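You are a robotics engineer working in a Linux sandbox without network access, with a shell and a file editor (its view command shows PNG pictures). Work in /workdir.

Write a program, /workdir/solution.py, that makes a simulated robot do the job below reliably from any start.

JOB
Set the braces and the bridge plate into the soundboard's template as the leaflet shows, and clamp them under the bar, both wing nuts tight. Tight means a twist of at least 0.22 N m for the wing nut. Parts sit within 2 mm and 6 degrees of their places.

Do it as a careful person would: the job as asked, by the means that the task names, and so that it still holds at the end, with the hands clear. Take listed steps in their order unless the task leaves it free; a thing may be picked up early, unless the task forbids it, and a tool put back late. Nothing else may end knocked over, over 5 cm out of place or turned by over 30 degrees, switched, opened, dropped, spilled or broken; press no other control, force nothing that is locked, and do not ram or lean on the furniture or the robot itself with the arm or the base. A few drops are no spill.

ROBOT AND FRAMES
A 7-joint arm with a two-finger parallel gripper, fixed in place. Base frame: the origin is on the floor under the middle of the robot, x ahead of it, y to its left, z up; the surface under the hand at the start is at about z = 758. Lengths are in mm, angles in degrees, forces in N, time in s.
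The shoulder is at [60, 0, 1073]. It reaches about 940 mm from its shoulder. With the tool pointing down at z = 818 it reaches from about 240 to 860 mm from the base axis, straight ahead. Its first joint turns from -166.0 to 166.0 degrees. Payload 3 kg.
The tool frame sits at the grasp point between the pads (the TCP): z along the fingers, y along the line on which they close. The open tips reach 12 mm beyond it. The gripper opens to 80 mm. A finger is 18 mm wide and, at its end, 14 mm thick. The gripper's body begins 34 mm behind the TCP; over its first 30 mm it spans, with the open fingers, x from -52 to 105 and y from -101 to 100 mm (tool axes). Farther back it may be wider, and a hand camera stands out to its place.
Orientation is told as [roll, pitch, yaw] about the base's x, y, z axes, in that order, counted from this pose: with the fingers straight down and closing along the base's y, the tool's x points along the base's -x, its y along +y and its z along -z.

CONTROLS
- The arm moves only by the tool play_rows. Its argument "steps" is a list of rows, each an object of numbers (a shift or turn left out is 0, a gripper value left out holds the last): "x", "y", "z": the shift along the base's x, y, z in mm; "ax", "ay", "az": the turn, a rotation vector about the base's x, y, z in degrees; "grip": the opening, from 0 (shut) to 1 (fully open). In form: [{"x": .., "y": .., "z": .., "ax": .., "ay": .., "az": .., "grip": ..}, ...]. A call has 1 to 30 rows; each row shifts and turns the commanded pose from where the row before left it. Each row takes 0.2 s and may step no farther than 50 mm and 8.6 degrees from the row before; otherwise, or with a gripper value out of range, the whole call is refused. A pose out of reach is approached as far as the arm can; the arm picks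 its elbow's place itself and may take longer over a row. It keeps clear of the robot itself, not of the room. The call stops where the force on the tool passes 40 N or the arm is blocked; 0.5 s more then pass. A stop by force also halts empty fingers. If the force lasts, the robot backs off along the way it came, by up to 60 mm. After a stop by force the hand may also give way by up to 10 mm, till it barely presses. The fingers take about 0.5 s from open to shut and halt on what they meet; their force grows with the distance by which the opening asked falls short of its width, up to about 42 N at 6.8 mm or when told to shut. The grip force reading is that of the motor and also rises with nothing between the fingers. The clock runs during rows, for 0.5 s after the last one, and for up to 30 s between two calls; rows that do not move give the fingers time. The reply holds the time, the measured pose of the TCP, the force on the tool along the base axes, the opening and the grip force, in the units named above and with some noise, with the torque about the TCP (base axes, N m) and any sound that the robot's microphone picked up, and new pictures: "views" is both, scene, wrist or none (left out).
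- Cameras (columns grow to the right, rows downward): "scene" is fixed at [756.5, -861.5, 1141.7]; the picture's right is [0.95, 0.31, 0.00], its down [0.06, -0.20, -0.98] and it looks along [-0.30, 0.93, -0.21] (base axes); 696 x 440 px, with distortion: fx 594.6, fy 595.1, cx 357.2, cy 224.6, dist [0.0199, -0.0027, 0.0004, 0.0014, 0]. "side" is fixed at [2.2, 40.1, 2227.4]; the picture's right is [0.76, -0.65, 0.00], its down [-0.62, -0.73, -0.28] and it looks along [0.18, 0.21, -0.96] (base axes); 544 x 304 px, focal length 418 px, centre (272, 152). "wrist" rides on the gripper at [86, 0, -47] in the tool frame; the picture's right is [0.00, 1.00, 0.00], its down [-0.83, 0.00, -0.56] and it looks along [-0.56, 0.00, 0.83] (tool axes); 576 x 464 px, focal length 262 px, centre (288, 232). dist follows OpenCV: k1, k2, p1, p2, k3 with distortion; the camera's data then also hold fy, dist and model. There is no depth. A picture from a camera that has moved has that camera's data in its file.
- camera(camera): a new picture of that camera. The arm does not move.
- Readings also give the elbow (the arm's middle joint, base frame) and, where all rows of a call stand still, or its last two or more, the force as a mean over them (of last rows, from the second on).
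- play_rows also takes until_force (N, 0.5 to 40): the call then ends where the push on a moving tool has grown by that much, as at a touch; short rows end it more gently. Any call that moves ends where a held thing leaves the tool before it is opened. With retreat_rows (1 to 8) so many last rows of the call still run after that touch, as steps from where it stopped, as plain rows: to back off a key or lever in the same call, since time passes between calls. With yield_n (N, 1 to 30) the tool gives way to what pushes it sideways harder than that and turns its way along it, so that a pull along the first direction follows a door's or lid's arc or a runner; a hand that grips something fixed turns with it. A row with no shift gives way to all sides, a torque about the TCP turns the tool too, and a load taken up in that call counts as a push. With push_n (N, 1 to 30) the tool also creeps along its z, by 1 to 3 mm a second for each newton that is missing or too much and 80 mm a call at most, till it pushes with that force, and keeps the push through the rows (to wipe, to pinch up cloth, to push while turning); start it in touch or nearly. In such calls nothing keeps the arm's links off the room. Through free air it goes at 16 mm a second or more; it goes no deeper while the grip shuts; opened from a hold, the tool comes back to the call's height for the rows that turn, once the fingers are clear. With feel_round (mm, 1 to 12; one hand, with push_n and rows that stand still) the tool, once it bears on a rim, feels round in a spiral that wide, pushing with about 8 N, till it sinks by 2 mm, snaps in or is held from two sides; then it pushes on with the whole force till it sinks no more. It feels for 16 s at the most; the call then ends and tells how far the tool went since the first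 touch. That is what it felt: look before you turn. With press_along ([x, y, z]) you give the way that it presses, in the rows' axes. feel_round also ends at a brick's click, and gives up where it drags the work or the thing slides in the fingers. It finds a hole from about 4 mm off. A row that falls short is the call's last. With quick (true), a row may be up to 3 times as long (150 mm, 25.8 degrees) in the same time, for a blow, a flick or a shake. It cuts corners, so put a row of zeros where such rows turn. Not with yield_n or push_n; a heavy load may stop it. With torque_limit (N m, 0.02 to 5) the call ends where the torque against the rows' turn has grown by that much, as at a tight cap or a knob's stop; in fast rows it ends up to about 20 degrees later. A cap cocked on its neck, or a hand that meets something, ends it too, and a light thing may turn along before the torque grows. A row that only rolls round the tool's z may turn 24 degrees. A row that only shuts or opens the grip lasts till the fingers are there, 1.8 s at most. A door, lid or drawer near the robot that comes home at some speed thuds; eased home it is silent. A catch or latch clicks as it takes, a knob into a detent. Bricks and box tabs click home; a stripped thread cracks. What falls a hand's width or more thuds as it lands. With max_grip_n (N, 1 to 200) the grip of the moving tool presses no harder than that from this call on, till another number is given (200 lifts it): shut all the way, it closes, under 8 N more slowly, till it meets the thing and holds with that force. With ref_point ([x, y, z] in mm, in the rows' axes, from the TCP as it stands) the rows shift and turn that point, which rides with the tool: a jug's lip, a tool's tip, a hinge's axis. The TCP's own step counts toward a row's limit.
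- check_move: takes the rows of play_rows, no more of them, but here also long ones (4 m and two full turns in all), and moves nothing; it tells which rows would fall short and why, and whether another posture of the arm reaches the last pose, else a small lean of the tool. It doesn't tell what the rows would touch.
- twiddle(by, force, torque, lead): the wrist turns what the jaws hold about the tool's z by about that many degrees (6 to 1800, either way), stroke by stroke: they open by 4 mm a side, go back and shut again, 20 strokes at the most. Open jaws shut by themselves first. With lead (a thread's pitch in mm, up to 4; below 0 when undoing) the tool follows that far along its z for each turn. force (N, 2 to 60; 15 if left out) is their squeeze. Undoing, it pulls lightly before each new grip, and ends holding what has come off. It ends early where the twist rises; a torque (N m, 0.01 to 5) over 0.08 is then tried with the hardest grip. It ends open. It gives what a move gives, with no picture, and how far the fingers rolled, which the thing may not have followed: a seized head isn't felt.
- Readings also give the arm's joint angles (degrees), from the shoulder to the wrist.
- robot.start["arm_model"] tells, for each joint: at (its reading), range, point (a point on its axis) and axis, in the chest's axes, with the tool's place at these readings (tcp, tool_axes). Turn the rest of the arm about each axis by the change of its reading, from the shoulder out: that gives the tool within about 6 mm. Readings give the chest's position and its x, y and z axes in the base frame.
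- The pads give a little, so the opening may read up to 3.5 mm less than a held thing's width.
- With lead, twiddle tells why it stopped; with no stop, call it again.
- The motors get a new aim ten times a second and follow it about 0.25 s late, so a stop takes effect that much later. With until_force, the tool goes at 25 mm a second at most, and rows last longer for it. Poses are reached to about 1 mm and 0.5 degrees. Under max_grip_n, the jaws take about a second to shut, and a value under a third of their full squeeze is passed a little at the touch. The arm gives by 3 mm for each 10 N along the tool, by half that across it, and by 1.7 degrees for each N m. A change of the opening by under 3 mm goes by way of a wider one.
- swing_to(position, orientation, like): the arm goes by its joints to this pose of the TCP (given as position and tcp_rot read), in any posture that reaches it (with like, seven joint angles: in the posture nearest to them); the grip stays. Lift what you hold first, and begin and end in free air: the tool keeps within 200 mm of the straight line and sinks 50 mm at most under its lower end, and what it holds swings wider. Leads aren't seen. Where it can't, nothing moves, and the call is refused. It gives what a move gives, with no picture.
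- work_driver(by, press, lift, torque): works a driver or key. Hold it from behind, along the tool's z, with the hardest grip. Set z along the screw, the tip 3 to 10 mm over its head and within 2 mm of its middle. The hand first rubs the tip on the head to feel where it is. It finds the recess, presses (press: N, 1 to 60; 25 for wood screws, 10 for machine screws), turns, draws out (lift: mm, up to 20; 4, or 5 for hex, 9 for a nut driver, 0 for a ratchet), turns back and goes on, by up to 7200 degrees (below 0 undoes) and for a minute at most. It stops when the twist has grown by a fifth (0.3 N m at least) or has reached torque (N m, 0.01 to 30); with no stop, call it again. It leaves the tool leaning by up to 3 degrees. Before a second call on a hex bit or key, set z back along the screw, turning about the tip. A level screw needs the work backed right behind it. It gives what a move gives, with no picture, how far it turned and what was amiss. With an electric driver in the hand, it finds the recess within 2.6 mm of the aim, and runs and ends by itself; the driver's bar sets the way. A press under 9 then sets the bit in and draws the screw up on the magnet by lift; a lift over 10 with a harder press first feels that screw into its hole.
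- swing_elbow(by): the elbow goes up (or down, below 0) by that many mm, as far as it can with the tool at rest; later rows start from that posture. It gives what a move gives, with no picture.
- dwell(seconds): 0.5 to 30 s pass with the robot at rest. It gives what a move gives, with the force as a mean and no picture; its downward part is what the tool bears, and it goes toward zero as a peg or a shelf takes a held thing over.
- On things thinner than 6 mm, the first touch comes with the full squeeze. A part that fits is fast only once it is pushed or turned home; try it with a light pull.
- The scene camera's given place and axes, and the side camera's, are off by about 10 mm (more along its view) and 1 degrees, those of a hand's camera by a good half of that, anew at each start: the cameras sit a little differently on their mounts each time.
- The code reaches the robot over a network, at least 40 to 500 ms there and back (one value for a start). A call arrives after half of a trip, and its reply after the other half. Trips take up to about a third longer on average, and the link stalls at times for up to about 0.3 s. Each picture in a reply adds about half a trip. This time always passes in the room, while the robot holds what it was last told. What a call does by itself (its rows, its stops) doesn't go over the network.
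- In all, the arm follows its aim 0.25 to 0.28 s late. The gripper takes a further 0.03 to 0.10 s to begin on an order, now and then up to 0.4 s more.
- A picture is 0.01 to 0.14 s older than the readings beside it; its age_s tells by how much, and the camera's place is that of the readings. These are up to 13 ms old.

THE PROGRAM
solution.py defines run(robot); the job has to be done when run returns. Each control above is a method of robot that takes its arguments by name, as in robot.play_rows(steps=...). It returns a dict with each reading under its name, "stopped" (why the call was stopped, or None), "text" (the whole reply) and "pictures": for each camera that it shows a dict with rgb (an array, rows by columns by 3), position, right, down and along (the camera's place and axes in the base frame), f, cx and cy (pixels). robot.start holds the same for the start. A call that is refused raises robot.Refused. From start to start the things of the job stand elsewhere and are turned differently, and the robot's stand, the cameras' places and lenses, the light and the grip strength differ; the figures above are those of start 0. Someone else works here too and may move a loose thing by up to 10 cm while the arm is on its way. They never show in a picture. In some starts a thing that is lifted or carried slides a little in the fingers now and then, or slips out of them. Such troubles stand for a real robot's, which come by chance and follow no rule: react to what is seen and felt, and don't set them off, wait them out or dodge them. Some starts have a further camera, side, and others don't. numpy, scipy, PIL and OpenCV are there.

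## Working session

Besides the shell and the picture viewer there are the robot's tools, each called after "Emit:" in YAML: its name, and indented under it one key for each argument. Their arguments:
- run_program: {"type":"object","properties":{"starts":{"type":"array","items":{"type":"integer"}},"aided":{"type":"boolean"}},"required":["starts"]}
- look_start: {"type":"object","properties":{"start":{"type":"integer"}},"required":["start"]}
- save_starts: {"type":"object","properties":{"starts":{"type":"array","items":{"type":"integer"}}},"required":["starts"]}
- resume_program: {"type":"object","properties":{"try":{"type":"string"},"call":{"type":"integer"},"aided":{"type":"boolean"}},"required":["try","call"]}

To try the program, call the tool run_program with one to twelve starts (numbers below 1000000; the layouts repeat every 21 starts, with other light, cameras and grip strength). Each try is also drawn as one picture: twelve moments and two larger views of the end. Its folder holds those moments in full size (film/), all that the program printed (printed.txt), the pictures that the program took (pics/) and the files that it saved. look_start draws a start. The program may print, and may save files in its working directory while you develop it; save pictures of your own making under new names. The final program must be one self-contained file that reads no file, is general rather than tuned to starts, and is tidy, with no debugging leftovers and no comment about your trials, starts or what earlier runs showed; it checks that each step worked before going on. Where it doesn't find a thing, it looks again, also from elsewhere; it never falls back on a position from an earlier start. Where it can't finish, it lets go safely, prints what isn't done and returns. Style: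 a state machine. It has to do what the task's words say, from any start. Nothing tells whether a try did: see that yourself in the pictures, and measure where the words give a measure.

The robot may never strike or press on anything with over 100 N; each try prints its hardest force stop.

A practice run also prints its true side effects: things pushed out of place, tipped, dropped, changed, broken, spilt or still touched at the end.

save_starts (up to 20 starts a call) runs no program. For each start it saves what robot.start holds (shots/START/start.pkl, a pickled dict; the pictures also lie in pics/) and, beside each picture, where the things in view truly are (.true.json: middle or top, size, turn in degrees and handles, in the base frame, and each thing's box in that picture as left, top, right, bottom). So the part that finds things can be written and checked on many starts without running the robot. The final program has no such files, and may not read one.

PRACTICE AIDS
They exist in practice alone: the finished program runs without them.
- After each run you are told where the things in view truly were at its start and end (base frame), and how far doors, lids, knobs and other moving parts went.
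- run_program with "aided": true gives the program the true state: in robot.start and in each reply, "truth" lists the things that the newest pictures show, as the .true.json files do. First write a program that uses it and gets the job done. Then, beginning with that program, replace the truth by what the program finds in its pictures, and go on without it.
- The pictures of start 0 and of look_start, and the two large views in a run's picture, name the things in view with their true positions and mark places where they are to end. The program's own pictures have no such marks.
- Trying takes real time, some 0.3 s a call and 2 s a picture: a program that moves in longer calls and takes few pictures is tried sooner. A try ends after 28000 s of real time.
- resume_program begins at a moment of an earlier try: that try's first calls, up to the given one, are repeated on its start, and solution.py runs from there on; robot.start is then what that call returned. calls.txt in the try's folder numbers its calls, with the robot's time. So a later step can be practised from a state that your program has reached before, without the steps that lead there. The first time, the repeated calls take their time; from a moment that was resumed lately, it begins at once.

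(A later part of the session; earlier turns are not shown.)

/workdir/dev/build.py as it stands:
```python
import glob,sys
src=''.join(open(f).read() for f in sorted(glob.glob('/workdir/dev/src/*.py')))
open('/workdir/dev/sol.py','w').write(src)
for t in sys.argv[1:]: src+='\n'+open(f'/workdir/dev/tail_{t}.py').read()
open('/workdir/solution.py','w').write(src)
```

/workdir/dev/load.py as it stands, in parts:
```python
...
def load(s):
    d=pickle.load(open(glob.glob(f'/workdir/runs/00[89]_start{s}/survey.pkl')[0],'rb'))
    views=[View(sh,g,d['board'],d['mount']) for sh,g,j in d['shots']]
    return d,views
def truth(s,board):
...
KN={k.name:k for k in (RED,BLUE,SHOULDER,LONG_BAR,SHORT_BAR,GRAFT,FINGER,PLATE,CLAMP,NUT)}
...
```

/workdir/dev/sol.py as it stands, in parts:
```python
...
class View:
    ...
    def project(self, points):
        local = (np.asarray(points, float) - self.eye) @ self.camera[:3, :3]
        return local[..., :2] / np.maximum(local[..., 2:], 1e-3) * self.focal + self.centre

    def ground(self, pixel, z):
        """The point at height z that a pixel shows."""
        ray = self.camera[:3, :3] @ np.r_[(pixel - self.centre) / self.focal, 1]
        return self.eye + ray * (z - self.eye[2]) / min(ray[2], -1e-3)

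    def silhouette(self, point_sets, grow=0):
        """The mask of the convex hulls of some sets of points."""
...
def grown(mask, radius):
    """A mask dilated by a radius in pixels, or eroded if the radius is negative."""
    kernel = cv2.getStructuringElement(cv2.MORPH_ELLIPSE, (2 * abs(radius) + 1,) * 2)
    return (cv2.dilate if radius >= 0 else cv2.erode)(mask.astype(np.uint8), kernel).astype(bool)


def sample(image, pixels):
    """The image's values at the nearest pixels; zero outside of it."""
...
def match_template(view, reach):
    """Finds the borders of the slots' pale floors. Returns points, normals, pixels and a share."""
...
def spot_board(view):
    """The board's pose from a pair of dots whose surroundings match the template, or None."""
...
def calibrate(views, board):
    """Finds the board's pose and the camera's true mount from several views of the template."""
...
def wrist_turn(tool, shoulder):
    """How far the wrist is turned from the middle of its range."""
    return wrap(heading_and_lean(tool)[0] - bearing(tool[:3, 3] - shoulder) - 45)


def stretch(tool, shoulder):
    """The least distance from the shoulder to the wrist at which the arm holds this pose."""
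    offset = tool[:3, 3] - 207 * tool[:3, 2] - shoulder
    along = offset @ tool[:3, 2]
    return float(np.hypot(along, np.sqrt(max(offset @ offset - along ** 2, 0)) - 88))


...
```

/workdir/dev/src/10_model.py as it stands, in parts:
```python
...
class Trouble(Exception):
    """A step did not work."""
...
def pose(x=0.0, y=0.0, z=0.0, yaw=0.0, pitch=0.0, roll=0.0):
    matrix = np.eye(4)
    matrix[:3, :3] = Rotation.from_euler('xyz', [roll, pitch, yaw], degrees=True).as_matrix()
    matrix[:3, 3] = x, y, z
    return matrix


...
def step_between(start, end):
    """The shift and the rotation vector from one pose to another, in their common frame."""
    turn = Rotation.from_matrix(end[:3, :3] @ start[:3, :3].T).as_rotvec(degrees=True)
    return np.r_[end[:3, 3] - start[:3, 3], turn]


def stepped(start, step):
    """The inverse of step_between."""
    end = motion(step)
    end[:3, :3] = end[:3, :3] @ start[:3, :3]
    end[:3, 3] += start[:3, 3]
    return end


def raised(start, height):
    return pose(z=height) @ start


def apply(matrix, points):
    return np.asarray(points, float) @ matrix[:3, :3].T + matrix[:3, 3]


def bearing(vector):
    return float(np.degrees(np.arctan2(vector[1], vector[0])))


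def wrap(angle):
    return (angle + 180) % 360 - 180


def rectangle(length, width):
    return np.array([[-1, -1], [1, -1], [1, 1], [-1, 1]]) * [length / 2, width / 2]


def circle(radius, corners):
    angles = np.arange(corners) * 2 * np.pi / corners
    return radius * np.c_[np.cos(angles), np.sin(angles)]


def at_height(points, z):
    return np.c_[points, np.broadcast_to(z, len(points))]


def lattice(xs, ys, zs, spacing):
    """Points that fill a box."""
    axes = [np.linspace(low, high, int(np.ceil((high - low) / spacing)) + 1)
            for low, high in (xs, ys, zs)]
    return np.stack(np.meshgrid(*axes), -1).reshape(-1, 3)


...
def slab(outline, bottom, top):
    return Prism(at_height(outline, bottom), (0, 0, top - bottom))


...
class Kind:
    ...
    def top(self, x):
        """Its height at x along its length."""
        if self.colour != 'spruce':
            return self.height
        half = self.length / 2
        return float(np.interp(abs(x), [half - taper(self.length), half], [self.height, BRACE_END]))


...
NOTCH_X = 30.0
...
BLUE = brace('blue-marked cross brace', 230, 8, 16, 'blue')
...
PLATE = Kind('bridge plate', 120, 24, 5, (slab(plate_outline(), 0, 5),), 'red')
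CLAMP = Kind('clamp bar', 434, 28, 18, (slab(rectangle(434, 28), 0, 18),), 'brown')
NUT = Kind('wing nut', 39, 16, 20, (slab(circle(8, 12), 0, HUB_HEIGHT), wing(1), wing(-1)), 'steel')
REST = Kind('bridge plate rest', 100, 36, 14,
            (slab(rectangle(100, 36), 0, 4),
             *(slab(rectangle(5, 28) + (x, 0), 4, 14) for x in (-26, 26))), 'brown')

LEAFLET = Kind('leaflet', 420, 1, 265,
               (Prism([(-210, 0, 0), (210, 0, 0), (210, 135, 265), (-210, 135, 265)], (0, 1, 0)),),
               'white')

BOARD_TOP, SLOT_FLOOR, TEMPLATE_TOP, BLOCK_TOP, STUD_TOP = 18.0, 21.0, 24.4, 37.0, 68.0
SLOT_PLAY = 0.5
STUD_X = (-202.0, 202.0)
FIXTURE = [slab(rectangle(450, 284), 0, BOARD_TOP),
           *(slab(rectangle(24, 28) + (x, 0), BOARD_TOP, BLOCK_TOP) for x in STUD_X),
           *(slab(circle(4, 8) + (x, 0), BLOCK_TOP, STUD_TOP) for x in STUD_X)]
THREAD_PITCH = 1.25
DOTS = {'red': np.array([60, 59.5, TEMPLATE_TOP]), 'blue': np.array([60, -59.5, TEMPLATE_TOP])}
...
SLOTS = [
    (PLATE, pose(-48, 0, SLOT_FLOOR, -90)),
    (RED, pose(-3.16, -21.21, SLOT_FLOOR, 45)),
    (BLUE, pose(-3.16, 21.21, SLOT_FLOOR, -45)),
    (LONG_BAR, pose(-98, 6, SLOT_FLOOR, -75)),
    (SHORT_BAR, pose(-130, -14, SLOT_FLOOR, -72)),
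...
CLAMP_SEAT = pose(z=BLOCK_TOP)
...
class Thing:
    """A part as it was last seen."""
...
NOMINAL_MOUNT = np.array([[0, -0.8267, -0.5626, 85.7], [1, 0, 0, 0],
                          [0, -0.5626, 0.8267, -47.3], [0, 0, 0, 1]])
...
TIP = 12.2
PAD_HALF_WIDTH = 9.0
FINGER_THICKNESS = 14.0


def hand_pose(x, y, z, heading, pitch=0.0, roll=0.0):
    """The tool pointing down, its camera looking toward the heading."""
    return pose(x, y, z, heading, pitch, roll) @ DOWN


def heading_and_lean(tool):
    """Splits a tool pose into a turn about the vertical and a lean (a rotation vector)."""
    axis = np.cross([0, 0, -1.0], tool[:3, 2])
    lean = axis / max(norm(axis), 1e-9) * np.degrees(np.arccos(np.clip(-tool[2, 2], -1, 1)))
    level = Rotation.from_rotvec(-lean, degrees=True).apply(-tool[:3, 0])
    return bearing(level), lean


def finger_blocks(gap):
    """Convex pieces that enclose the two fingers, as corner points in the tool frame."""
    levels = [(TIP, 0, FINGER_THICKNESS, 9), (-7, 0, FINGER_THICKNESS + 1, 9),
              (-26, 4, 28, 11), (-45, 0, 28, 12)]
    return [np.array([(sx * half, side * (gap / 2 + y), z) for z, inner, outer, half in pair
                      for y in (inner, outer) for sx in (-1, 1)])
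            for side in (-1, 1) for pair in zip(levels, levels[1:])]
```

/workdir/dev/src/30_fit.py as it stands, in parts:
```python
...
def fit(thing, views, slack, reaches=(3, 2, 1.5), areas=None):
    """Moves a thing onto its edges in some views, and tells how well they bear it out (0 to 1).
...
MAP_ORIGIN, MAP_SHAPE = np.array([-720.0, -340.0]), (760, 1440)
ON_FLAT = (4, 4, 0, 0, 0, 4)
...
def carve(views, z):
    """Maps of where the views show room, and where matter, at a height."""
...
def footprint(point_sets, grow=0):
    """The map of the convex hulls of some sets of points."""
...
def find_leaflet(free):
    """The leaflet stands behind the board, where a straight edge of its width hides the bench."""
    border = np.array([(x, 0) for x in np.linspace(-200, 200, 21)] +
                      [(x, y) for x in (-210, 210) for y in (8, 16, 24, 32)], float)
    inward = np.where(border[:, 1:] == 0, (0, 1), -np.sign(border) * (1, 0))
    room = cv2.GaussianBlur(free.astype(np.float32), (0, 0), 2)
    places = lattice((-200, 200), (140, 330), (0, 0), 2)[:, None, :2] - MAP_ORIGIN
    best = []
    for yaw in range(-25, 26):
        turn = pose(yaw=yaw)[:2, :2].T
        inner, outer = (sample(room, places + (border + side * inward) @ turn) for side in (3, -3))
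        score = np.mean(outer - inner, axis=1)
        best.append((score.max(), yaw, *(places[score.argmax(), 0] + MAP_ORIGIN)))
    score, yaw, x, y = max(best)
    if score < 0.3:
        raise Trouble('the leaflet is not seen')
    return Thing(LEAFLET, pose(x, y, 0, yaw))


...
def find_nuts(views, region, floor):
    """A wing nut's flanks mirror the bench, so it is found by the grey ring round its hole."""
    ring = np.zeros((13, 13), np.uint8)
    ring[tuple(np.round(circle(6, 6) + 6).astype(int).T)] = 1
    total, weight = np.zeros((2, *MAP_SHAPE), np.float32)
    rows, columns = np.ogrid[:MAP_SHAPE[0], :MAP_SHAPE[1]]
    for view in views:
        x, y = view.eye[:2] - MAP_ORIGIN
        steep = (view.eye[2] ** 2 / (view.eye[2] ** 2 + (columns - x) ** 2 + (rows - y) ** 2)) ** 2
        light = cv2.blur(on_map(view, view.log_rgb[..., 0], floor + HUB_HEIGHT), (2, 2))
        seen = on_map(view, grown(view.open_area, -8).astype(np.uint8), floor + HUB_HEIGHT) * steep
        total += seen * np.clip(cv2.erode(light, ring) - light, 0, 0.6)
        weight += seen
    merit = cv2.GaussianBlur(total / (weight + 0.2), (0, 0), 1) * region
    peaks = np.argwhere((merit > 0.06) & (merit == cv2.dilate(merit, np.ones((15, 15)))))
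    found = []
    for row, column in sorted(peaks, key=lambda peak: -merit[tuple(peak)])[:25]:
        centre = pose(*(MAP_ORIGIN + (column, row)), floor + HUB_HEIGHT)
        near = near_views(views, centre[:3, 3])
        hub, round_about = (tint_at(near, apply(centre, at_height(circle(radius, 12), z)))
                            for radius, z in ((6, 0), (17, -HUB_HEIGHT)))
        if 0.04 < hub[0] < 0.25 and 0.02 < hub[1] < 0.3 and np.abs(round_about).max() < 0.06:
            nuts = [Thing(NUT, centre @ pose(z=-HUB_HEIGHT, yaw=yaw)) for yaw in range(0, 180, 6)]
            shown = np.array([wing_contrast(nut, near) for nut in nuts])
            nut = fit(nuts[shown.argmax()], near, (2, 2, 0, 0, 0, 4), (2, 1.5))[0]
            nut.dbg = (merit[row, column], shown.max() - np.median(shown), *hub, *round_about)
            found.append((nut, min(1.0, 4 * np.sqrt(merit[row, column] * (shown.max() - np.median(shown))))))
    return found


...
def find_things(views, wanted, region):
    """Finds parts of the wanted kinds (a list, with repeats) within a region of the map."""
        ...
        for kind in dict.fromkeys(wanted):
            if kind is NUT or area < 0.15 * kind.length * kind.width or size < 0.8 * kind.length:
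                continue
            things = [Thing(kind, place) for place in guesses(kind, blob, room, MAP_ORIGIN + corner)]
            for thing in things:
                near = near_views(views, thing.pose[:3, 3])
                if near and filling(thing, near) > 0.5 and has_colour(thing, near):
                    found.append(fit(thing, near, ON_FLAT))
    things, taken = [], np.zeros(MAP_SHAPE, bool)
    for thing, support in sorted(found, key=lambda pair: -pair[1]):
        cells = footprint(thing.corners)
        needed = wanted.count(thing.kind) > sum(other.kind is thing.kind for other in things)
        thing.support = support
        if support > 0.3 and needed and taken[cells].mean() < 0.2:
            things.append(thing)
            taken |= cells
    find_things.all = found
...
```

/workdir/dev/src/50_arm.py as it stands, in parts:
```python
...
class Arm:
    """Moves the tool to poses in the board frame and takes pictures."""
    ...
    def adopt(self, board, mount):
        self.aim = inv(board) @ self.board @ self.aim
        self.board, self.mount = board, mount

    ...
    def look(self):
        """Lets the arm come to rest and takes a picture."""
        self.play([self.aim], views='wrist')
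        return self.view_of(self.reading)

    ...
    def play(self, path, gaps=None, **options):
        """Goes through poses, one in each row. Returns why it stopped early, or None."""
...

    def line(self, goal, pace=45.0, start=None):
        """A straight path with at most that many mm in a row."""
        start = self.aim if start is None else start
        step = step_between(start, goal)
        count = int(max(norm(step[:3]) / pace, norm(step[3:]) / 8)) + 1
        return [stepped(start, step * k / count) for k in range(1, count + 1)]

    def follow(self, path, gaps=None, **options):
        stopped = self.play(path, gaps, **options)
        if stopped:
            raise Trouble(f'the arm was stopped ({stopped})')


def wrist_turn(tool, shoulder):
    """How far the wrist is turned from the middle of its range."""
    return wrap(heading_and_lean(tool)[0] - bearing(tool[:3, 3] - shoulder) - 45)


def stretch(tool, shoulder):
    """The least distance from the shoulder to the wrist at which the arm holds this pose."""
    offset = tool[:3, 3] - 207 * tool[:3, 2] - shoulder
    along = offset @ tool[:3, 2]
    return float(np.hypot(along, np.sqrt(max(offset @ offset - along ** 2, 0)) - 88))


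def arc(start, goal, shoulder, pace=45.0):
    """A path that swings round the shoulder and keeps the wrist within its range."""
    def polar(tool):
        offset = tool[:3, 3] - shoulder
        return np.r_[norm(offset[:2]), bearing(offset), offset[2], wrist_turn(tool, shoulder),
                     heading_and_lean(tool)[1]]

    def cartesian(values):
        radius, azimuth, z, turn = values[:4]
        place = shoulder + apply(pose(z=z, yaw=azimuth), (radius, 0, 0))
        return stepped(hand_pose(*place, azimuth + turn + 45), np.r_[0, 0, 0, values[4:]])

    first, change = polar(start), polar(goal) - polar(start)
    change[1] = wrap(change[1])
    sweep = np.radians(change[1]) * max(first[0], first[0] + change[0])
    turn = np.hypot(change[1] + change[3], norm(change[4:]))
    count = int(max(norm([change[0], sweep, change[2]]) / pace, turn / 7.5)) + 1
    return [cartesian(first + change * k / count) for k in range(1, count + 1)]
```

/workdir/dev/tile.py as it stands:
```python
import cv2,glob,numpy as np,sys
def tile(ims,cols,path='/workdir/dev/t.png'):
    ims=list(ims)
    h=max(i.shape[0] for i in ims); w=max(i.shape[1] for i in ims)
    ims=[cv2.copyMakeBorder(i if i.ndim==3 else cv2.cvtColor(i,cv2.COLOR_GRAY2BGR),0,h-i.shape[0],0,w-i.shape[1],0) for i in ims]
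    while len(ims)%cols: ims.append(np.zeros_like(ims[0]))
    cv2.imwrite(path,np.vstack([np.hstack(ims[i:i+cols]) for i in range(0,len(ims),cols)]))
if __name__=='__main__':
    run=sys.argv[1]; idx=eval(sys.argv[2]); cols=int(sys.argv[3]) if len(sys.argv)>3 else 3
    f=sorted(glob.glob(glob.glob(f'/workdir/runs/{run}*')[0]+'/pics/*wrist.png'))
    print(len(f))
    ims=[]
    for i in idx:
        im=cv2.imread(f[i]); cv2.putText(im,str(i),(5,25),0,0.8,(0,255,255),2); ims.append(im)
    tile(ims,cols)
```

```bash
cd /workdir; python3 - <<'E'
p='dev/src/30_fit.py'; s=open(p).read()
a=s.index('    things, taken = [], np.zeros'); 
s=s[:a]+'''    ranked = []
    for thing, support in found:
        cells = footprint(thing.corners, 3)
        blob_area = stats[np.setdiff1d(labels[cells], 0), 4].sum()
        ranked.append((support * np.clip(1.5 * cells.sum() / (blob_area + 1), 0.5, 1), thing))
    things, taken = [], np.zeros(MAP_SHAPE, bool)
    for score, thing in sorted(ranked, key=lambda pair: -pair[0]):
        cells = footprint(thing.corners)
        needed = wanted.count(thing.kind) > sum(other.kind is thing.kind for other in things)
        thing.support = score
        if score > 0.3 and needed and taken[cells].mean() < 0.2:
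            things.append(thing)
            taken |= cells
    find_things.all = ranked
    return things


'''
s=s.replace("            nut.dbg = (merit[row, column], shown.max() - np.median(shown), *hub, *round_about)\n","")
open(p,'w').write(s)
E
cat > dev/src/40_plan.py <<'E'
# ---------------------------------------------------------------------------- planning

WORK_AREA = (620.0, 350.0)
CLUTTER_HEIGHT = 30.0
MAX_STRETCH = 708.0
MAX_WRIST_TURN = 140.0
RELEASE_SLACK = 2.5
BODY_POINTS = np.concatenate([
    lattice((-32, 32), (-101, 101), (-34, -34), 4), lattice((-52, 105), (-26, 26), (-34, -34), 4),
    lattice((-32, 32), (-101, 101), (-100, -50), 32), lattice((-52, 105), (-26, 26), (-90, -50), 26),
    *(at_height(circle(58, 12), z) for z in (-110, -180, -260))])


def finger_points(gap):
    """Points on the tips and the outer faces of the fingers."""
    points = []
    for z, inner, outer, half in FINGER_LEVELS[:3]:
        points.append(lattice((-half, half), (gap / 2 + inner, gap / 2 + outer), (z, z), 2.5))
    points.append(lattice((-10, 10), (gap / 2 + 2, gap / 2 + 22), (-16, -16), 4))
    points = np.concatenate(points)
    return np.r_[points, points * (1, -1, 1)]


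def within_reach(tool, shoulder):
    return (stretch(tool, shoulder) < MAX_STRETCH and norm((tool[:3, 3] - shoulder)[:2]) > 230
            and abs(wrist_turn(tool, shoulder)) < MAX_WRIST_TURN)


def strain(tool, shoulder):
    """A cost for poses near the limits of the arm."""
    return (max(stretch(tool, shoulder) - 660, 0) / 6 +
            max(abs(wrist_turn(tool, shoulder)) - 110, 0) / 10)


class Bench:
    """What is known to stand where."""

    def __init__(self, views):
        free = carve(views, 0)[0]
        wall, front = np.argmax(free.sum(0) > 60), np.argmax(free.sum(1) > 200)
        right, back = (WORK_AREA - MAP_ORIGIN).astype(int)
        leaflet = find_leaflet(free)
        self.surface = np.zeros(MAP_SHAPE, bool)
        self.surface[front + 3:, wall + 3:] = True
        stand = apply(leaflet, lattice((-212, 212), (0, 200), (0, 0), 500))
        self.surface &= ~footprint([FIXTURE[0].corners, stand], 2)
        self.region = self.surface.copy()
        self.region[back:] = self.region[:, right:] = False
        self.fixed = np.zeros(MAP_SHAPE, np.float32)
        self.fixed[:, :wall] = 2000
        for depth in range(0, 140, 3):
            step = apply(leaflet, lattice((-214, 214), (depth, 200), (0, 0), 500))
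            self.fixed[footprint([step])] = (depth + 3) / LEAFLET_SLOPE
        for solid in (FIXTURE[0], TEMPLATE, *FIXTURE[1:]):
            self.fixed[footprint([solid.corners])] = solid.corners[:, 2].max()
        self.loose, self.seated = [], []
        self.clutter = np.zeros(MAP_SHAPE, bool)

    def update(self, views, wanted):
        """Replaces the loose things by those that the views show."""
        self.loose = find_things(views, wanted, self.region)
        known = footprint([corners for thing in self.loose for corners in thing.corners], 8)
        self.clutter = grown(grown(carve(views, 3)[1] & self.surface & ~known, -2), 3)

    def room(self, without=None):
        heights = np.maximum(self.fixed, CLUTTER_HEIGHT * self.clutter.astype(np.float32))
        for thing in self.loose + self.seated:
            for corners in thing.corners if thing is not without else ():
                cells = footprint([corners])
                heights[cells] = np.maximum(heights[cells], corners[:, 2].max())
        return Room(heights)


class Room:
    """A height map for keeping the hand clear."""

    def __init__(self, heights):
        self.heights, self.padded = heights, {}

    def headroom(self, points, margin):
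        """How high the lowest of some points is above what lies within a margin of it."""
        if margin not in self.padded:
            kernel = cv2.getStructuringElement(cv2.MORPH_ELLIPSE, (2 * margin + 1,) * 2)
            self.padded[margin] = cv2.dilate(self.heights, kernel)
        return np.min(points[:, 2] - sample(self.padded[margin], points[:, :2] - MAP_ORIGIN))

    def admits(self, tool, fingers, margin):
        return (self.headroom(apply(tool, fingers), margin) > 0.3 and
                self.headroom(apply(tool, BODY_POINTS), margin + 2) > 2)


@dataclass
class Grasp:
    """The tool's pose in the part's frame, the opening to come with, and where the part goes."""
    hold: np.ndarray
    gap: float
    seat: np.ndarray
    cost: float


def holds(kind):
    """Ways to grip a part by its flanks, with their costs."""
    if kind is NUT:
        offsets, tips = (0,), (2,)
    elif kind is PLATE:
        offsets, tips = (0, -8, 8), (1.5,)
    else:
        limit = 45 if kind is CLAMP else kind.length / 2 - 12
        offsets, tips = np.arange(-(limit // 5), limit // 5 + 1) * 5, (5, 10)
    for x, tip, heading, pitch in product(offsets, tips, (0, 180), (0, -8, 8, -16, 16, -24, 24, -32, 32)):
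        slant = np.sin(np.radians(pitch))
        depth = min(kind.top(x - 5), kind.top(x + 5)) - tip - 0.5 * PAD_HALF_WIDTH * abs(slant)
        if depth < 2.8 or kind.mark and abs(x - NOTCH_X) < 12:
            continue
        toward_camera = kind.length / 2 + (x if heading == 0 else -x)
        unseen = kind is not CLAMP and toward_camera > 88
        cost = abs(x) * (0.3 if kind is CLAMP else 0.04) + abs(pitch) / 4 + max(8 - depth, 0) + 6 * unseen
        yield hand_pose(x, 0, tip + PAD_HALF_WIDTH * abs(slant), heading, pitch) @ pose(z=-TIP), cost


def plan_grasp(thing, seats, room, shoulder):
    """The best grasp that suits both where a part lies and one of its seats, or None."""
    kind, best = thing.kind, None
    margins = {5: 0, 3: 2, 2: 5, 1: 10}
    closed = finger_points(kind.width + 2 * RELEASE_SLACK)
    opened = {margin: finger_points(kind.width + 2 * margin + 2) for margin in margins}
    for hold, cost in sorted(holds(kind), key=lambda pair: pair[1]):
        if best and cost >= best.cost:
            break
        tool = thing.pose @ hold
        if not within_reach(tool, shoulder):
            continue
        margin = next((m for m in margins if room.admits(tool, opened[m], m)), None)
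        for seat in seats if margin else ():
            there = raised(seat @ hold, 2.5 if kind is PLATE else 0)
            spare = next((m for m in margins if room.admits(there, closed, m)), None)
            if spare and within_reach(there, shoulder):
                total = (cost + margins[margin] + margins[spare] +
                         strain(tool, shoulder) + strain(there, shoulder))
                if not best or total < best.cost:
                    best = Grasp(hold, kind.width + 2 * margin + 2, seat, total)
    return best


E
python3 - <<'E'
p='/workdir/dev/src/10_model.py'; s=open(p).read()
a=s.index("LEAFLET = Kind"); b=s.index("BOARD_TOP, SLOT")
s=s[:a]+"LEAFLET_SLOPE = 0.51\n"+s[b:]
s=s.replace("THREAD_PITCH = 1.25","TEMPLATE = slab(rectangle(376, 266), BOARD_TOP, TEMPLATE_TOP)\nTHREAD_PITCH = 1.25")
s=s.replace("""FINGER_THICKNESS = 14.0
""","""# Sections of a finger: z, its inner and its outer face from the pad, and half of its width.
FINGER_LEVELS = [(TIP, 0, 14, 9), (-7, 0, 15, 9), (-26, 4, 28, 11), (-45, 0, 28, 12)]
""")
s=s.replace("""    levels = [(TIP, 0, FINGER_THICKNESS, 9), (-7, 0, FINGER_THICKNESS + 1, 9),
              (-26, 4, 28, 11), (-45, 0, 28, 12)]
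""","").replace("zip(levels, levels[1:])","zip(FINGER_LEVELS, FINGER_LEVELS[1:])")
open(p,'w').write(s)
p='/workdir/dev/src/30_fit.py'; s=open(p).read()
s=s.replace("return Thing(LEAFLET, pose(x, y, 0, yaw))","return pose(x, y, 0, yaw)")
open(p,'w').write(s)
E
python3 dev/build.py survey; cat > dev/a.py <<'E'
from load import *
import time
WANT=[k for k,_ in SLOTS]+[CLAMP,NUT,NUT]
for s in map(int,sys.argv[1:]):
    d,vs=load(s); vs=vs[-12:]
    t=time.time(); B=Bench(vs); B.update(vs,WANT); th=B.loose
    tr=truth(s,d['board'])
    print(s,f'{time.time()-t:.1f}s n',len(th),'min',min((round(float(x.support),2),x.kind.name) for x in th),'false',max([(round(float(sc),2),x.kind.name) for sc,x in find_things.all if not any(norm(x.pose[:2,3]-y.pose[:2,3])<y.kind.length/2+5 for y in th)],default=None))
    for n,p,y,size in tr:
        if n not in KN: continue
        x=min([x for x in th if x.kind.name==n],key=lambda x:norm(x.pose[:2,3]-p[:2]),default=None)
        if x is None or norm(x.pose[:2,3]-p[:2])>10: print('   MISSING',n,p.round(0)); continue
        e=x.pose[:2,3]-p[:2]; ey=wrap(2*(bearing(x.pose[:3,0])-y-(90 if x.kind is PLATE else 0)))/2
        if norm(e)>2.2 or abs(ey)>3: print('   ',n,p[:2].round(0),e.round(1),round(ey,1),round(x.support,2))
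    pickle.dump((B.fixed,B.clutter,B.surface,B.region,[(x.kind.name,x.pose) for x in th],d['shoulder']),open(f'/tmp/bench{s}.pkl','wb'))
E
cd dev; (python3 a.py `seq 0 10` > /tmp/a1 & python3 a.py `seq 11 20` > /tmp/a2; wait); cat /tmp/a1 /tmp/a2
```

```text
0 14.2s n 14 min (0.65, 'wing nut') false (0.12, 'finger brace')
1 12.7s n 14 min (0.88, 'bridge plate') false (0.62, 'wing nut')
2 14.7s n 14 min (0.43, 'bridge plate') false (0.33, 'wing nut')
3 12.0s n 14 min (0.86, 'finger brace') false (0.36, 'wing nut')
4 10.1s n 14 min (0.85, 'finger brace') false (0.07, 'long tone bar')
5 13.1s n 14 min (0.37, 'bridge plate') false (0.3, 'wing nut')
6 11.6s n 14 min (0.58, 'bridge plate') false (0.13, 'wide shoulder brace')
7 12.9s n 14 min (0.57, 'bridge plate') false (0.34, 'wing nut')
8 13.6s n 14 min (0.65, 'clamp bar') false (0.61, 'wing nut')
9 13.1s n 14 min (0.66, 'finger brace') false (0.1, 'finger brace')
10 10.6s n 14 min (0.84, 'clamp bar') false (0.13, 'flat neck graft')
11 14.5s n 14 min (0.86, 'bridge plate') false (0.59, 'wing nut')
12 11.0s n 14 min (0.6, 'bridge plate') false (0.05, 'flat neck graft')
13 13.8s n 14 min (0.59, 'bridge plate') false (0.57, 'wing nut')
14 12.9s n 14 min (0.77, 'bridge plate') false (0.42, 'wing nut')
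15 13.7s n 14 min (0.67, 'bridge plate') false (0.42, 'wing nut')
16 12.6s n 14 min (0.69, 'bridge plate') false (0.36, 'wing nut')
17 12.4s n 14 min (0.51, 'bridge plate') false (0.44, 'wing nut')
18 12.8s n 14 min (0.8, 'red-marked cross brace') false (0.59, 'wing nut')
19 11.7s n 14 min (0.8, 'bridge plate') false (0.42, 'wing nut')
20 10.5s n 14 min (0.81, 'bridge plate') false (0.06, 'finger brace')
```

```bash
cd /workdir; sed -i 's|(0, 0), 1) \* region|(0, 0), 1) * grown(region, -7)|' dev/src/30_fit.py; python3 dev/build.py survey
cat >> dev/load.py <<'E'
def bench(s):
    B=Bench.__new__(Bench); B.fixed,B.clutter,B.surface,B.region,th,sh=pickle.load(open(f'/tmp/bench{s}.pkl','rb'))
    B.loose=[Thing(KN[n],p) for n,p in th]; B.seated=[]
    return B,sh
E
cat > dev/b.py <<'E'
from load import *
import time
for s in map(int,sys.argv[1:]):
    B,sh=bench(s); out=[]; t=time.time()
    for kind,seat in SLOTS+[(CLAMP,CLAMP_SEAT)]+[(NUT,pose(x,0,STUD_TOP)) for x in STUD_X]:
        seats=[seat] if kind.mark or kind is PLATE else [seat@pose(yaw=a) for a in (range(0,360,45) if kind is NUT else (0,180))]
        c=[(plan_grasp(x,seats,B.room(x),sh),x) for x in B.loose if x.kind is kind]
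        g,x=min(c,key=lambda p:p[0].cost if p[0] else 1e9)
        B.loose.remove(x)
        if kind is not NUT: B.seated.append(Thing(kind,seat))
        desc=f'{kind.name[:9]}@{x.pose[0,3]:.0f},{x.pose[1,3]:.0f},{bearing(x.pose[:3,0]):.0f} r{norm((x.pose[:3,3]-sh)[:2]):.0f}'
        if g is None: out.append('NONE '+desc)
        elif g.cost>12: 
            hd,lean=heading_and_lean(g.hold); out.append(f'{desc} c{g.cost:.0f} x{g.hold[0,3]:.0f} p{norm(lean):.0f} slack{(g.gap-kind.width)/2}')
    print(s,f'{time.time()-t:.0f}s','; '.join(out))
E
cd dev; (python3 b.py `seq 0 10` > /tmp/a1 & python3 b.py `seq 11 20` > /tmp/a2; wait); cat /tmp/a1 /tmp/a2
```

```text
0 3s long tone@-411,104,69 r819 c13 x-38 p16 slack6.0
1 3s NONE finger br@241,-111,-69 r478
2 3s NONE bridge pl@306,182,-8 r760; red-marke@-247,16,-91 r714 c15 x90 p0 slack2.0; NONE finger br@203,196,53 r762
3 2s NONE long tone@-459,49,90 r820; NONE flat neck@242,-96,-82 r518
4 3s 
5 3s 
6 3s 
7 3s NONE long tone@-487,48,68 r845; wing nut@334,126,10 r823 c16 x-5 p24 slack4.0; NONE wing nut@251,-5,113 r671
8 3s wide shou@-384,103,61 r807 c14 x-37 p8 slack6.0
9 3s NONE finger br@238,40,72 r591; NONE finger br@191,204,52 r723
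10 2s short ton@358,243,24 r850 c16 x-25 p24 slack6.0; finger br@371,180,-10 r799 c13 x-3 p16 slack6.0; NONE wing nut@289,-19,86 r584
11 3s NONE long tone@-483,-114,79 r714; wing nut@350,204,126 r818 c13 x-5 p24 slack6.0
12 2s 
13 3s long tone@-471,-14,56 r780 c14 x35 p0 slack4.0; finger br@281,226,-71 r837 c14 x5 p24 slack6.0
14 4s long tone@-244,21,87 r745 c18 x-60 p0 slack2.0; NONE flat neck@338,140,-23 r806; wing nut@253,55,59 r703 c13 x2 p8 slack2.0
15 3s NONE blue-mark@-491,-38,-84 r790; long tone@-411,122,69 r832 c20 x-55 p24 slack6.0
16 3s long tone@-478,62,58 r771 c22 x45 p0 slack2.0; finger br@245,-0,-54 r581 c16 x8 p16 slack2.0
17 3s 
18 3s NONE long tone@-502,-31,-89 r789
19 3s NONE finger br@374,180,-12 r843; NONE wide shou@-484,38,57 r793
20 3s red-marke@-464,-103,97 r819 c13 x-102 p8 slack4.0; blue-mark@-277,-11,91 r760 c13 x67 p16 slack6.0; NONE short ton@307,116,17 r762; NONE wing nut@249,-95,68 r543
```

```bash
cd /workdir/dev; cat > c.py <<'E'
from load import *
d,vs=load(15); v=vs[-3]
for px in ((383,1497-1392),(388,1400-1392),(392,1400-1392),(377,1497-1392)): print(px,v.ground(np.array(px,float),-740).round(),v.ground(np.array(px,float),-660).round())
ims=[]
for s in (2,20,9,10):
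    B,sh=bench(s); H=B.room().heights
    im=cv2.applyColorMap(np.clip(H*4,0,255).astype(np.uint8),cv2.COLORMAP_JET)[::-1][60:690,750:1400].copy()
    cv2.putText(im,str(s),(10,30),0,1,(255,255,255),2); ims.append(im)
tile(ims,2)
E
python3 c.py; ls ../runs/00[3-7]*/film | head -30
```

```text
(383, 105) [-606. -297. -740.] [-578. -292. -660.]
(388, 8) [-585. -583. -740.] [-559. -556. -660.]
(392, 8) [-598. -583. -740.] [-571. -556. -660.]
(377, 105) [-584. -297. -740.] [-558. -292. -660.]
../runs/004_start8/film:
00_0s.png
01_0s.png
02_5s.png
03_5s.png
04_5s.png
05_5s.png
06_10s.png
07_10s.png
08_10s.png
09_10s.png
10_11s.png
11_11s.png

../runs/005_start8/film:
00_0s.png
01_0s.png
02_6s.png
03_6s.png
04_11s.png
05_11s.png
06_17s.png
07_17s.png
08_22s.png
09_22s.png
10_24s.png
11_24s.png

../runs/006_start8/film:
00_0s.png
```

View /workdir/dev/t.png

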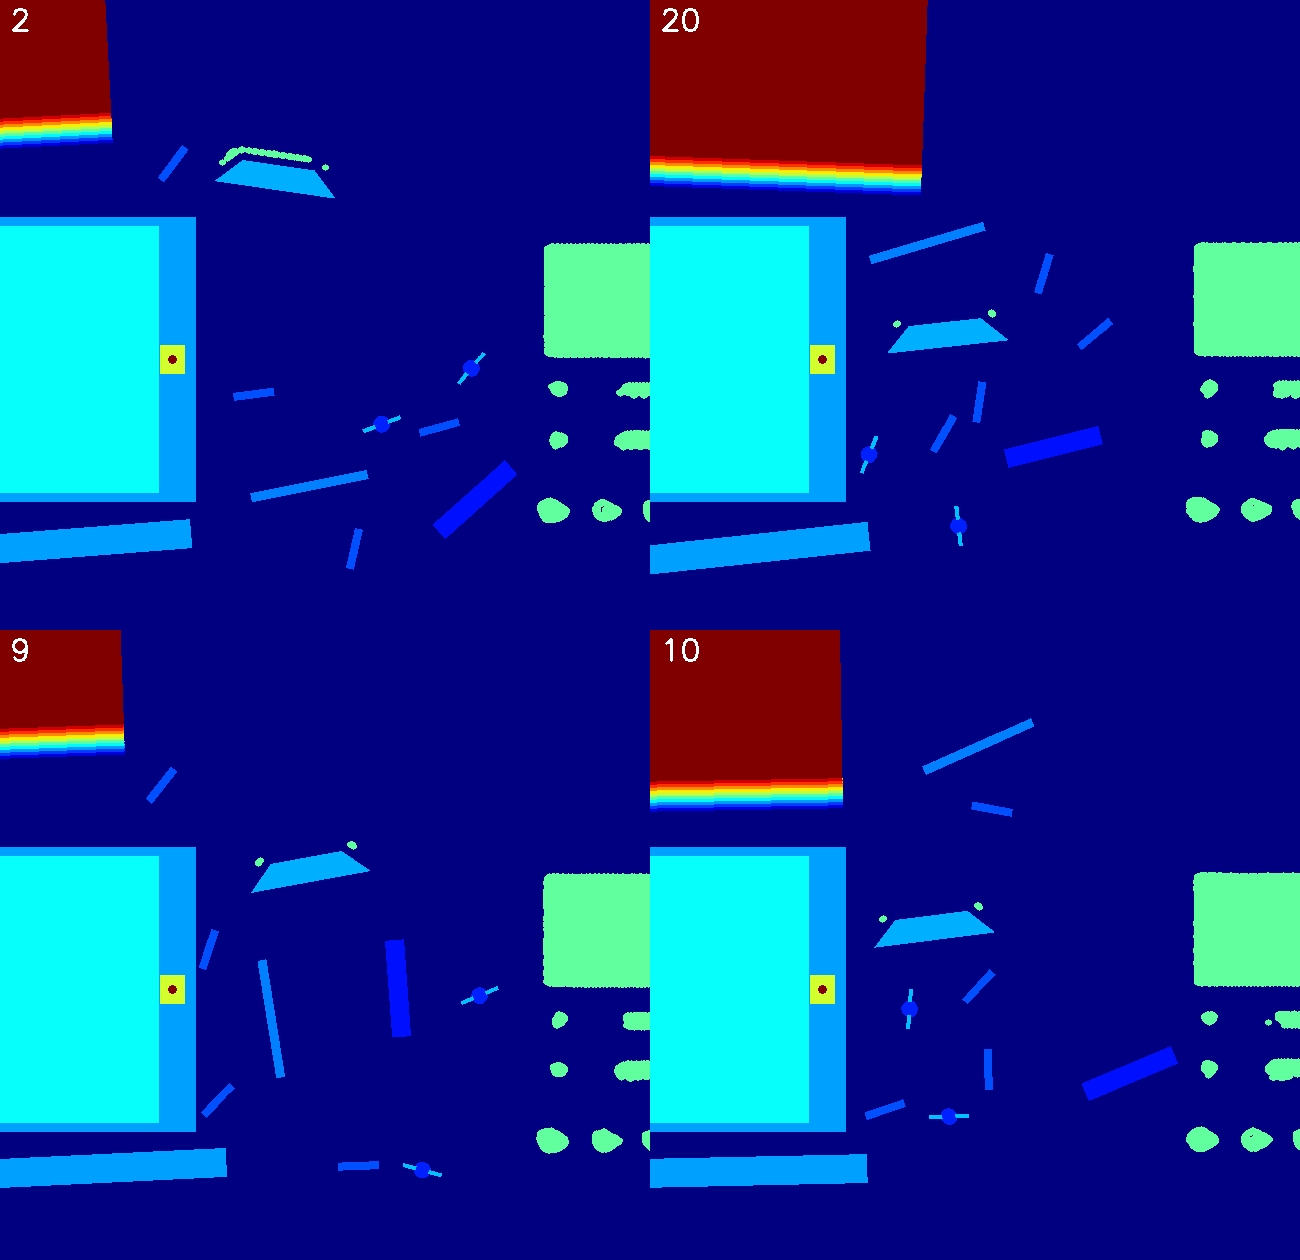

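```bash
cd /workdir
python3 - <<'E'
p='/workdir/dev/src/40_plan.py'; s=open(p).read()
s=s.replace("""        self.loose, self.seated = [], []
""","""        self.loose, self.seated, self.rests = [], [], []
""")
s=s.replace("""        known = footprint([corners for thing in self.loose for corners in thing.corners], 8)
""","""        for thing in self.loose:
            if thing.kind is PLATE and thing.pose[2, 3] > REST.height / 2:
                self.rests = [Thing(REST, raised(thing.pose, -REST.height))]
        known = footprint([c for thing in self.loose + self.rests for c in thing.corners], 9)
""")
s=s.replace("for thing in self.loose + self.seated:","for thing in self.loose + self.seated + self.rests:")
s=s.replace('''@dataclass
class Grasp:''','''def wrist_turn(tool, shoulder):
    """How far the wrist is turned from the middle of its range."""
    return wrap(heading_and_lean(tool)[0] - bearing(tool[:3, 3] - shoulder) - 45)


def stretch(tool, shoulder):
    """The least distance from the shoulder to the wrist at which the arm holds this pose."""
    offset = tool[:3, 3] - 207 * tool[:3, 2] - shoulder
    along = offset @ tool[:3, 2]
    return float(np.hypot(along, np.sqrt(max(offset @ offset - along ** 2, 0)) - 88))


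def line(start, goal, pace=45.0):
    """A straight path with at most that many mm from pose to pose."""
    step = step_between(start, goal)
    count = int(max(norm(step[:3]) / pace, norm(step[3:]) / 8)) + 1
    return [stepped(start, step * k / count) for k in range(1, count + 1)]


def arc(start, goal, shoulder, inward=0.0, pace=45.0):
    """A path that swings round the shoulder and keeps the wrist within its range."""
    def polar(tool):
        offset = tool[:3, 3] - shoulder
        return np.r_[norm(offset[:2]), bearing(offset), offset[2], wrist_turn(tool, shoulder),
                     heading_and_lean(tool)[1]]

    def cartesian(share):
        radius, azimuth, z, turn, *lean = first + share * change
        radius -= inward * np.sin(np.pi * share)
        place = shoulder + apply(pose(z=z, yaw=azimuth), (radius, 0, 0))
        return stepped(hand_pose(*place, azimuth + turn + 45), np.r_[0, 0, 0, lean])

    first, change = polar(start), polar(goal) - polar(start)
    change[1] = wrap(change[1])
    sweep = np.radians(change[1]) * max(first[0], first[0] + change[0])
    length = norm([abs(change[0]) + np.pi * inward, sweep, change[2]])
    turn = np.hypot(change[1] + change[3], norm(change[4:]))
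    count = int(max(length, 6 * turn) / pace) + 1
    return [cartesian(k / count) for k in range(1, count + 1)]


def plan_route(start, goal, room, shoulder, points):
    """The lowest clear way up, across and down for some points of the tool frame."""
    low, high = sorted((start[2, 3], goal[2, 3]))
    options = product((0, 12, 25, 40, 60, 90, 130, 180, 240), (0, 60, 130, 200))
    for lift, inward in sorted(options, key=lambda option: option[0] + option[1] / 2):
        ends = [raised(end, max(min(high, 80) + lift - end[2, 3], 0)) for end in (start, goal)]
        fine = arc(*ends, shoulder, inward, 12)
        margin = [min(10, 1 + min(k, len(fine) - 1 - k)) for k in range(len(fine))]
        if all(norm((tool[:3, 3] - shoulder)[:2]) > 220 and room.headroom(apply(tool, points), m) > 7
               for tool, m in zip(fine, margin)):
            return (line(start, ends[0]) + [ends[0]] + arc(*ends, shoulder, inward) + [ends[1]] +
                    line(ends[1], goal))
    raise Trouble('no clear way is found')


@dataclass
class Grasp:''')
open(p,'w').write(s)
p='/workdir/dev/src/50_arm.py'; s=open(p).read()
a=s.index("    def line(self"); b=s.index("    def follow(")
s=s[:a]+s[b:]
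s=s[:s.index("def wrist_turn")]
open(p,'w').write(s)
E
cat > dev/tail_x1.py <<'E'
import pickle,time,os
np.set_printoptions(precision=2,suppress=True,linewidth=200)
WANT=[k for k,_ in SLOTS]+[CLAMP,NUT,NUT]
LOG=[]
def pull_in(tool, shoulder):
    while stretch(tool, shoulder) > 705:
        back = (shoulder - tool[:3, 3]) * [1, 1, 0]
        tool = pose(*back / norm(back) * 10) @ tool
    return tool
def setup(robot):
    arm=Arm(robot)
    board=spot_board(arm.first_view)
    az0=bearing(arm.tool[:3,3]-arm.shoulder)
    for d in (0,35,-35,70,-70):
        if board is not None: break
        p=arm.shoulder+apply(pose(yaw=az0+d),(420,0,0)); arm.follow(arc(arm.aim,hand_pose(*p,az0+d,10),arm.shoulder))
        board=spot_board(arm.look())
    arm.adopt(board,NOMINAL_MOUNT); views=[]
    for p in [(0,-40,250,90,15),(-30,-20,170,170,10),(40,0,140,90,28),(40,-70,130,90,-10),(100,-20,170,10,10)]:
        arm.follow(arc(arm.aim,pull_in(hand_pose(*p),arm.shoulder),arm.shoulder)); views.append(arm.look())
    arm.adopt(*calibrate(views,board))
    for p in [(250,-170,250,90,12),(460,-170,250,80,12),(450,60,250,70,12),(260,70,250,80,12),(-240,-150,250,90,12),(-400,-150,250,105,12),(-330,40,250,110,12)]:
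        arm.follow(arc(arm.aim,pull_in(hand_pose(*p),arm.shoulder),arm.shoulder)); views.append(arm.look())
    B=Bench(views); B.update(views,WANT)
    return arm,B
def solid_points(thing):
    k=thing.kind
    return apply(thing.pose,lattice((-k.length/2,k.length/2),(-k.width/2,k.width/2),(0,0),6))
def snap(arm,tag,**kw):
    v=arm.look(); LOG.append(dict(tag=tag,shot=arm.reading['pictures']['wrist'],gap=arm.gap,board=arm.board,mount=arm.mount,**kw)); pickle.dump(LOG,open('log.pkl','wb')); return v
def register(view,hidden):
    pts,normals,found,_=match_template(view,3)
    keep=~sample(view.silhouette(hidden,4),found)
    pts,normals,found=pts[keep],normals[keep],found[keep]
    f=lambda x:np.r_[np.sum((view.project(apply(pose(*x),pts))-found)*normals,1),0.3*x]
    r=least_squares(f,np.zeros(4),loss='cauchy',f_scale=0.4)
    return r.x,len(pts),np.median(np.abs(r.fun))
def settle(arm,goal,tol=0.25,tries=6):
    errs=[]
    for i in range(tries):
        e=step_between(arm.tool,goal); errs.append(round(float(norm(e[:2])),2))
        if norm(e[:2])<tol and abs(e[5])<0.12: break
        a=stepped(arm.aim,e); arm.follow([a,a])
    return errs,step_between(arm.tool,goal)
def run(robot):
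    arm,B=setup(robot)
    for kind,seat in SLOTS:
        seats=[seat] if kind.mark or kind is PLATE else [seat@pose(yaw=a) for a in (0,180)]
        c=[(plan_grasp(x,seats,B.room(x),arm.shoulder),x) for x in B.loose if x.kind is kind]
        g,x=min(c,key=lambda p:p[0].cost if p[0] else 1e9)
        if g is None: print('no grasp',kind.name); continue
        print('==',kind.name,'hold x',g.hold[:3,3],'gap',g.gap,'t',arm.reading['clock'])
        pts=np.r_[finger_points(60),BODY_POINTS]
        hover=raised(x.pose@g.hold,50)
        arm.follow(plan_route(arm.aim,hover,B.room(),arm.shoulder,pts),[60])
        v=snap(arm,'hover',kind=kind.name,pose=x.pose)
        y,sup=fit(x,[v],ON_FLAT,(6,3,1.5)); print(' close',step_between(x.pose,y.pose),round(sup,2))
        if sup<0.3: print('lost'); continue
        x.pose=y.pose; tool=x.pose@g.hold
        arm.follow(line(arm.aim,raised(tool,20))+[raised(tool,20)],[g.gap])
        print(' settle',*settle(arm,raised(tool,20),0.6,2))
        off=step_between(raised(tool,20),arm.aim); 
        st=arm.play(line(arm.aim,stepped(tool,off),6)+[stepped(tool,off)],until_force=5)
        print(' down',st,step_between(tool,arm.tool))
        arm.follow([arm.aim],[0]); arm.follow([arm.aim])
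        hold=inv(x.pose)@arm.tool; print(' grip',arm.gap,arm.reading['grip_force'],arm.force, 'hold err',step_between(g.hold,hold))
        # self-centring
        hd,lean=heading_and_lean(g.hold); hold=pose(hold[0,3]-g.hold[0,3],0,hold[2,3]-g.hold[2,3])@g.hold
        B.loose.remove(x)
        arm.follow(line(arm.aim,raised(arm.aim,30),15))
        v=snap(arm,'lifted',kind=kind.name,pose=arm.tool@inv(hold)); held=Thing(kind,v.tool@inv(hold))
        y,sup=fit(held,[v],(1.5,1.5,1,1,1,1),(5,3,1.5)); print(' lifted',step_between(np.eye(4),inv(held.pose)@y.pose),round(sup,2))
        pts=np.r_[finger_points(kind.width),BODY_POINTS,solid_points(Thing(kind,inv(hold)))]
        above=22 if kind is BLUE else 8
        hover=raised(g.seat@hold,above)
        arm.follow(plan_route(arm.aim,hover,B.room(),arm.shoulder,pts))
        v=snap(arm,'over',kind=kind.name,pose=arm.tool@inv(hold)); held=Thing(kind,v.tool@inv(hold))
        y,sup=fit(held,[v],(1.5,1.5,1,1,1,1),(5,3,1.5)); print(' over  ',step_between(np.eye(4),inv(held.pose)@y.pose),round(sup,2),'gap',arm.gap)
        reg=register(v,[c for t in B.seated+[held] for c in t.corners]); print(' register',*reg)
        hold=inv(y.pose)@v.tool
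        goal=pose(*reg[0])@g.seat@hold
        print(' settle',*settle(arm,raised(goal,above-2.5)))
        for i in range(3):
            z=arm.tool[2,3]-goal[2,3]
            tgt=raised(arm.aim,-z+(2.2 if kind is PLATE else -3))
            st=arm.play(line(arm.aim,tgt,1.5),until_force=3)
            print(' lower',st,step_between(goal,arm.tool),arm.force)
            if arm.tool[2,3]-goal[2,3]<1.2 or (kind is PLATE and not st): break
            arm.play([arm.aim]*2,push_n=8,feel_round=3); print(' feel',arm.reading['stopped'],step_between(goal,arm.tool),arm.force,[l for l in arm.reading['text'].split('\n') if 'fel' in l or 'feel' in l])
            if arm.tool[2,3]-goal[2,3]<1.2: break
        v=snap(arm,'down',kind=kind.name,pose=g.seat); held=Thing(kind,v.tool@inv(hold))
        y,sup=fit(held,[v],(1.5,1.5,1,1,1,1),(5,3,1.5)); print(' down fit',step_between(np.eye(4),inv(g.seat)@y.pose),round(sup,2))
        arm.follow([arm.aim]*2,[kind.width+2*RELEASE_SLACK])
        arm.follow(line(arm.aim,raised(arm.aim,45),15))
        v=snap(arm,'after',kind=kind.name,pose=g.seat)
        y,sup=fit(Thing(kind,g.seat),[v],(1.5,1.5,2,2,2,1),(5,3,1.5)); print(' after',step_between(np.eye(4),inv(g.seat)@y.pose),round(sup,2))
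        B.seated.append(Thing(kind,g.seat))
    arm.follow(plan_route(arm.aim,hand_pose(0,-20,200,90,20),B.room(),arm.shoulder,np.r_[finger_points(80),BODY_POINTS]),[80]); snap(arm,'end')
    print('\n'*40)
E
python3 dev/build.py x1
```

```text
(no output)
```

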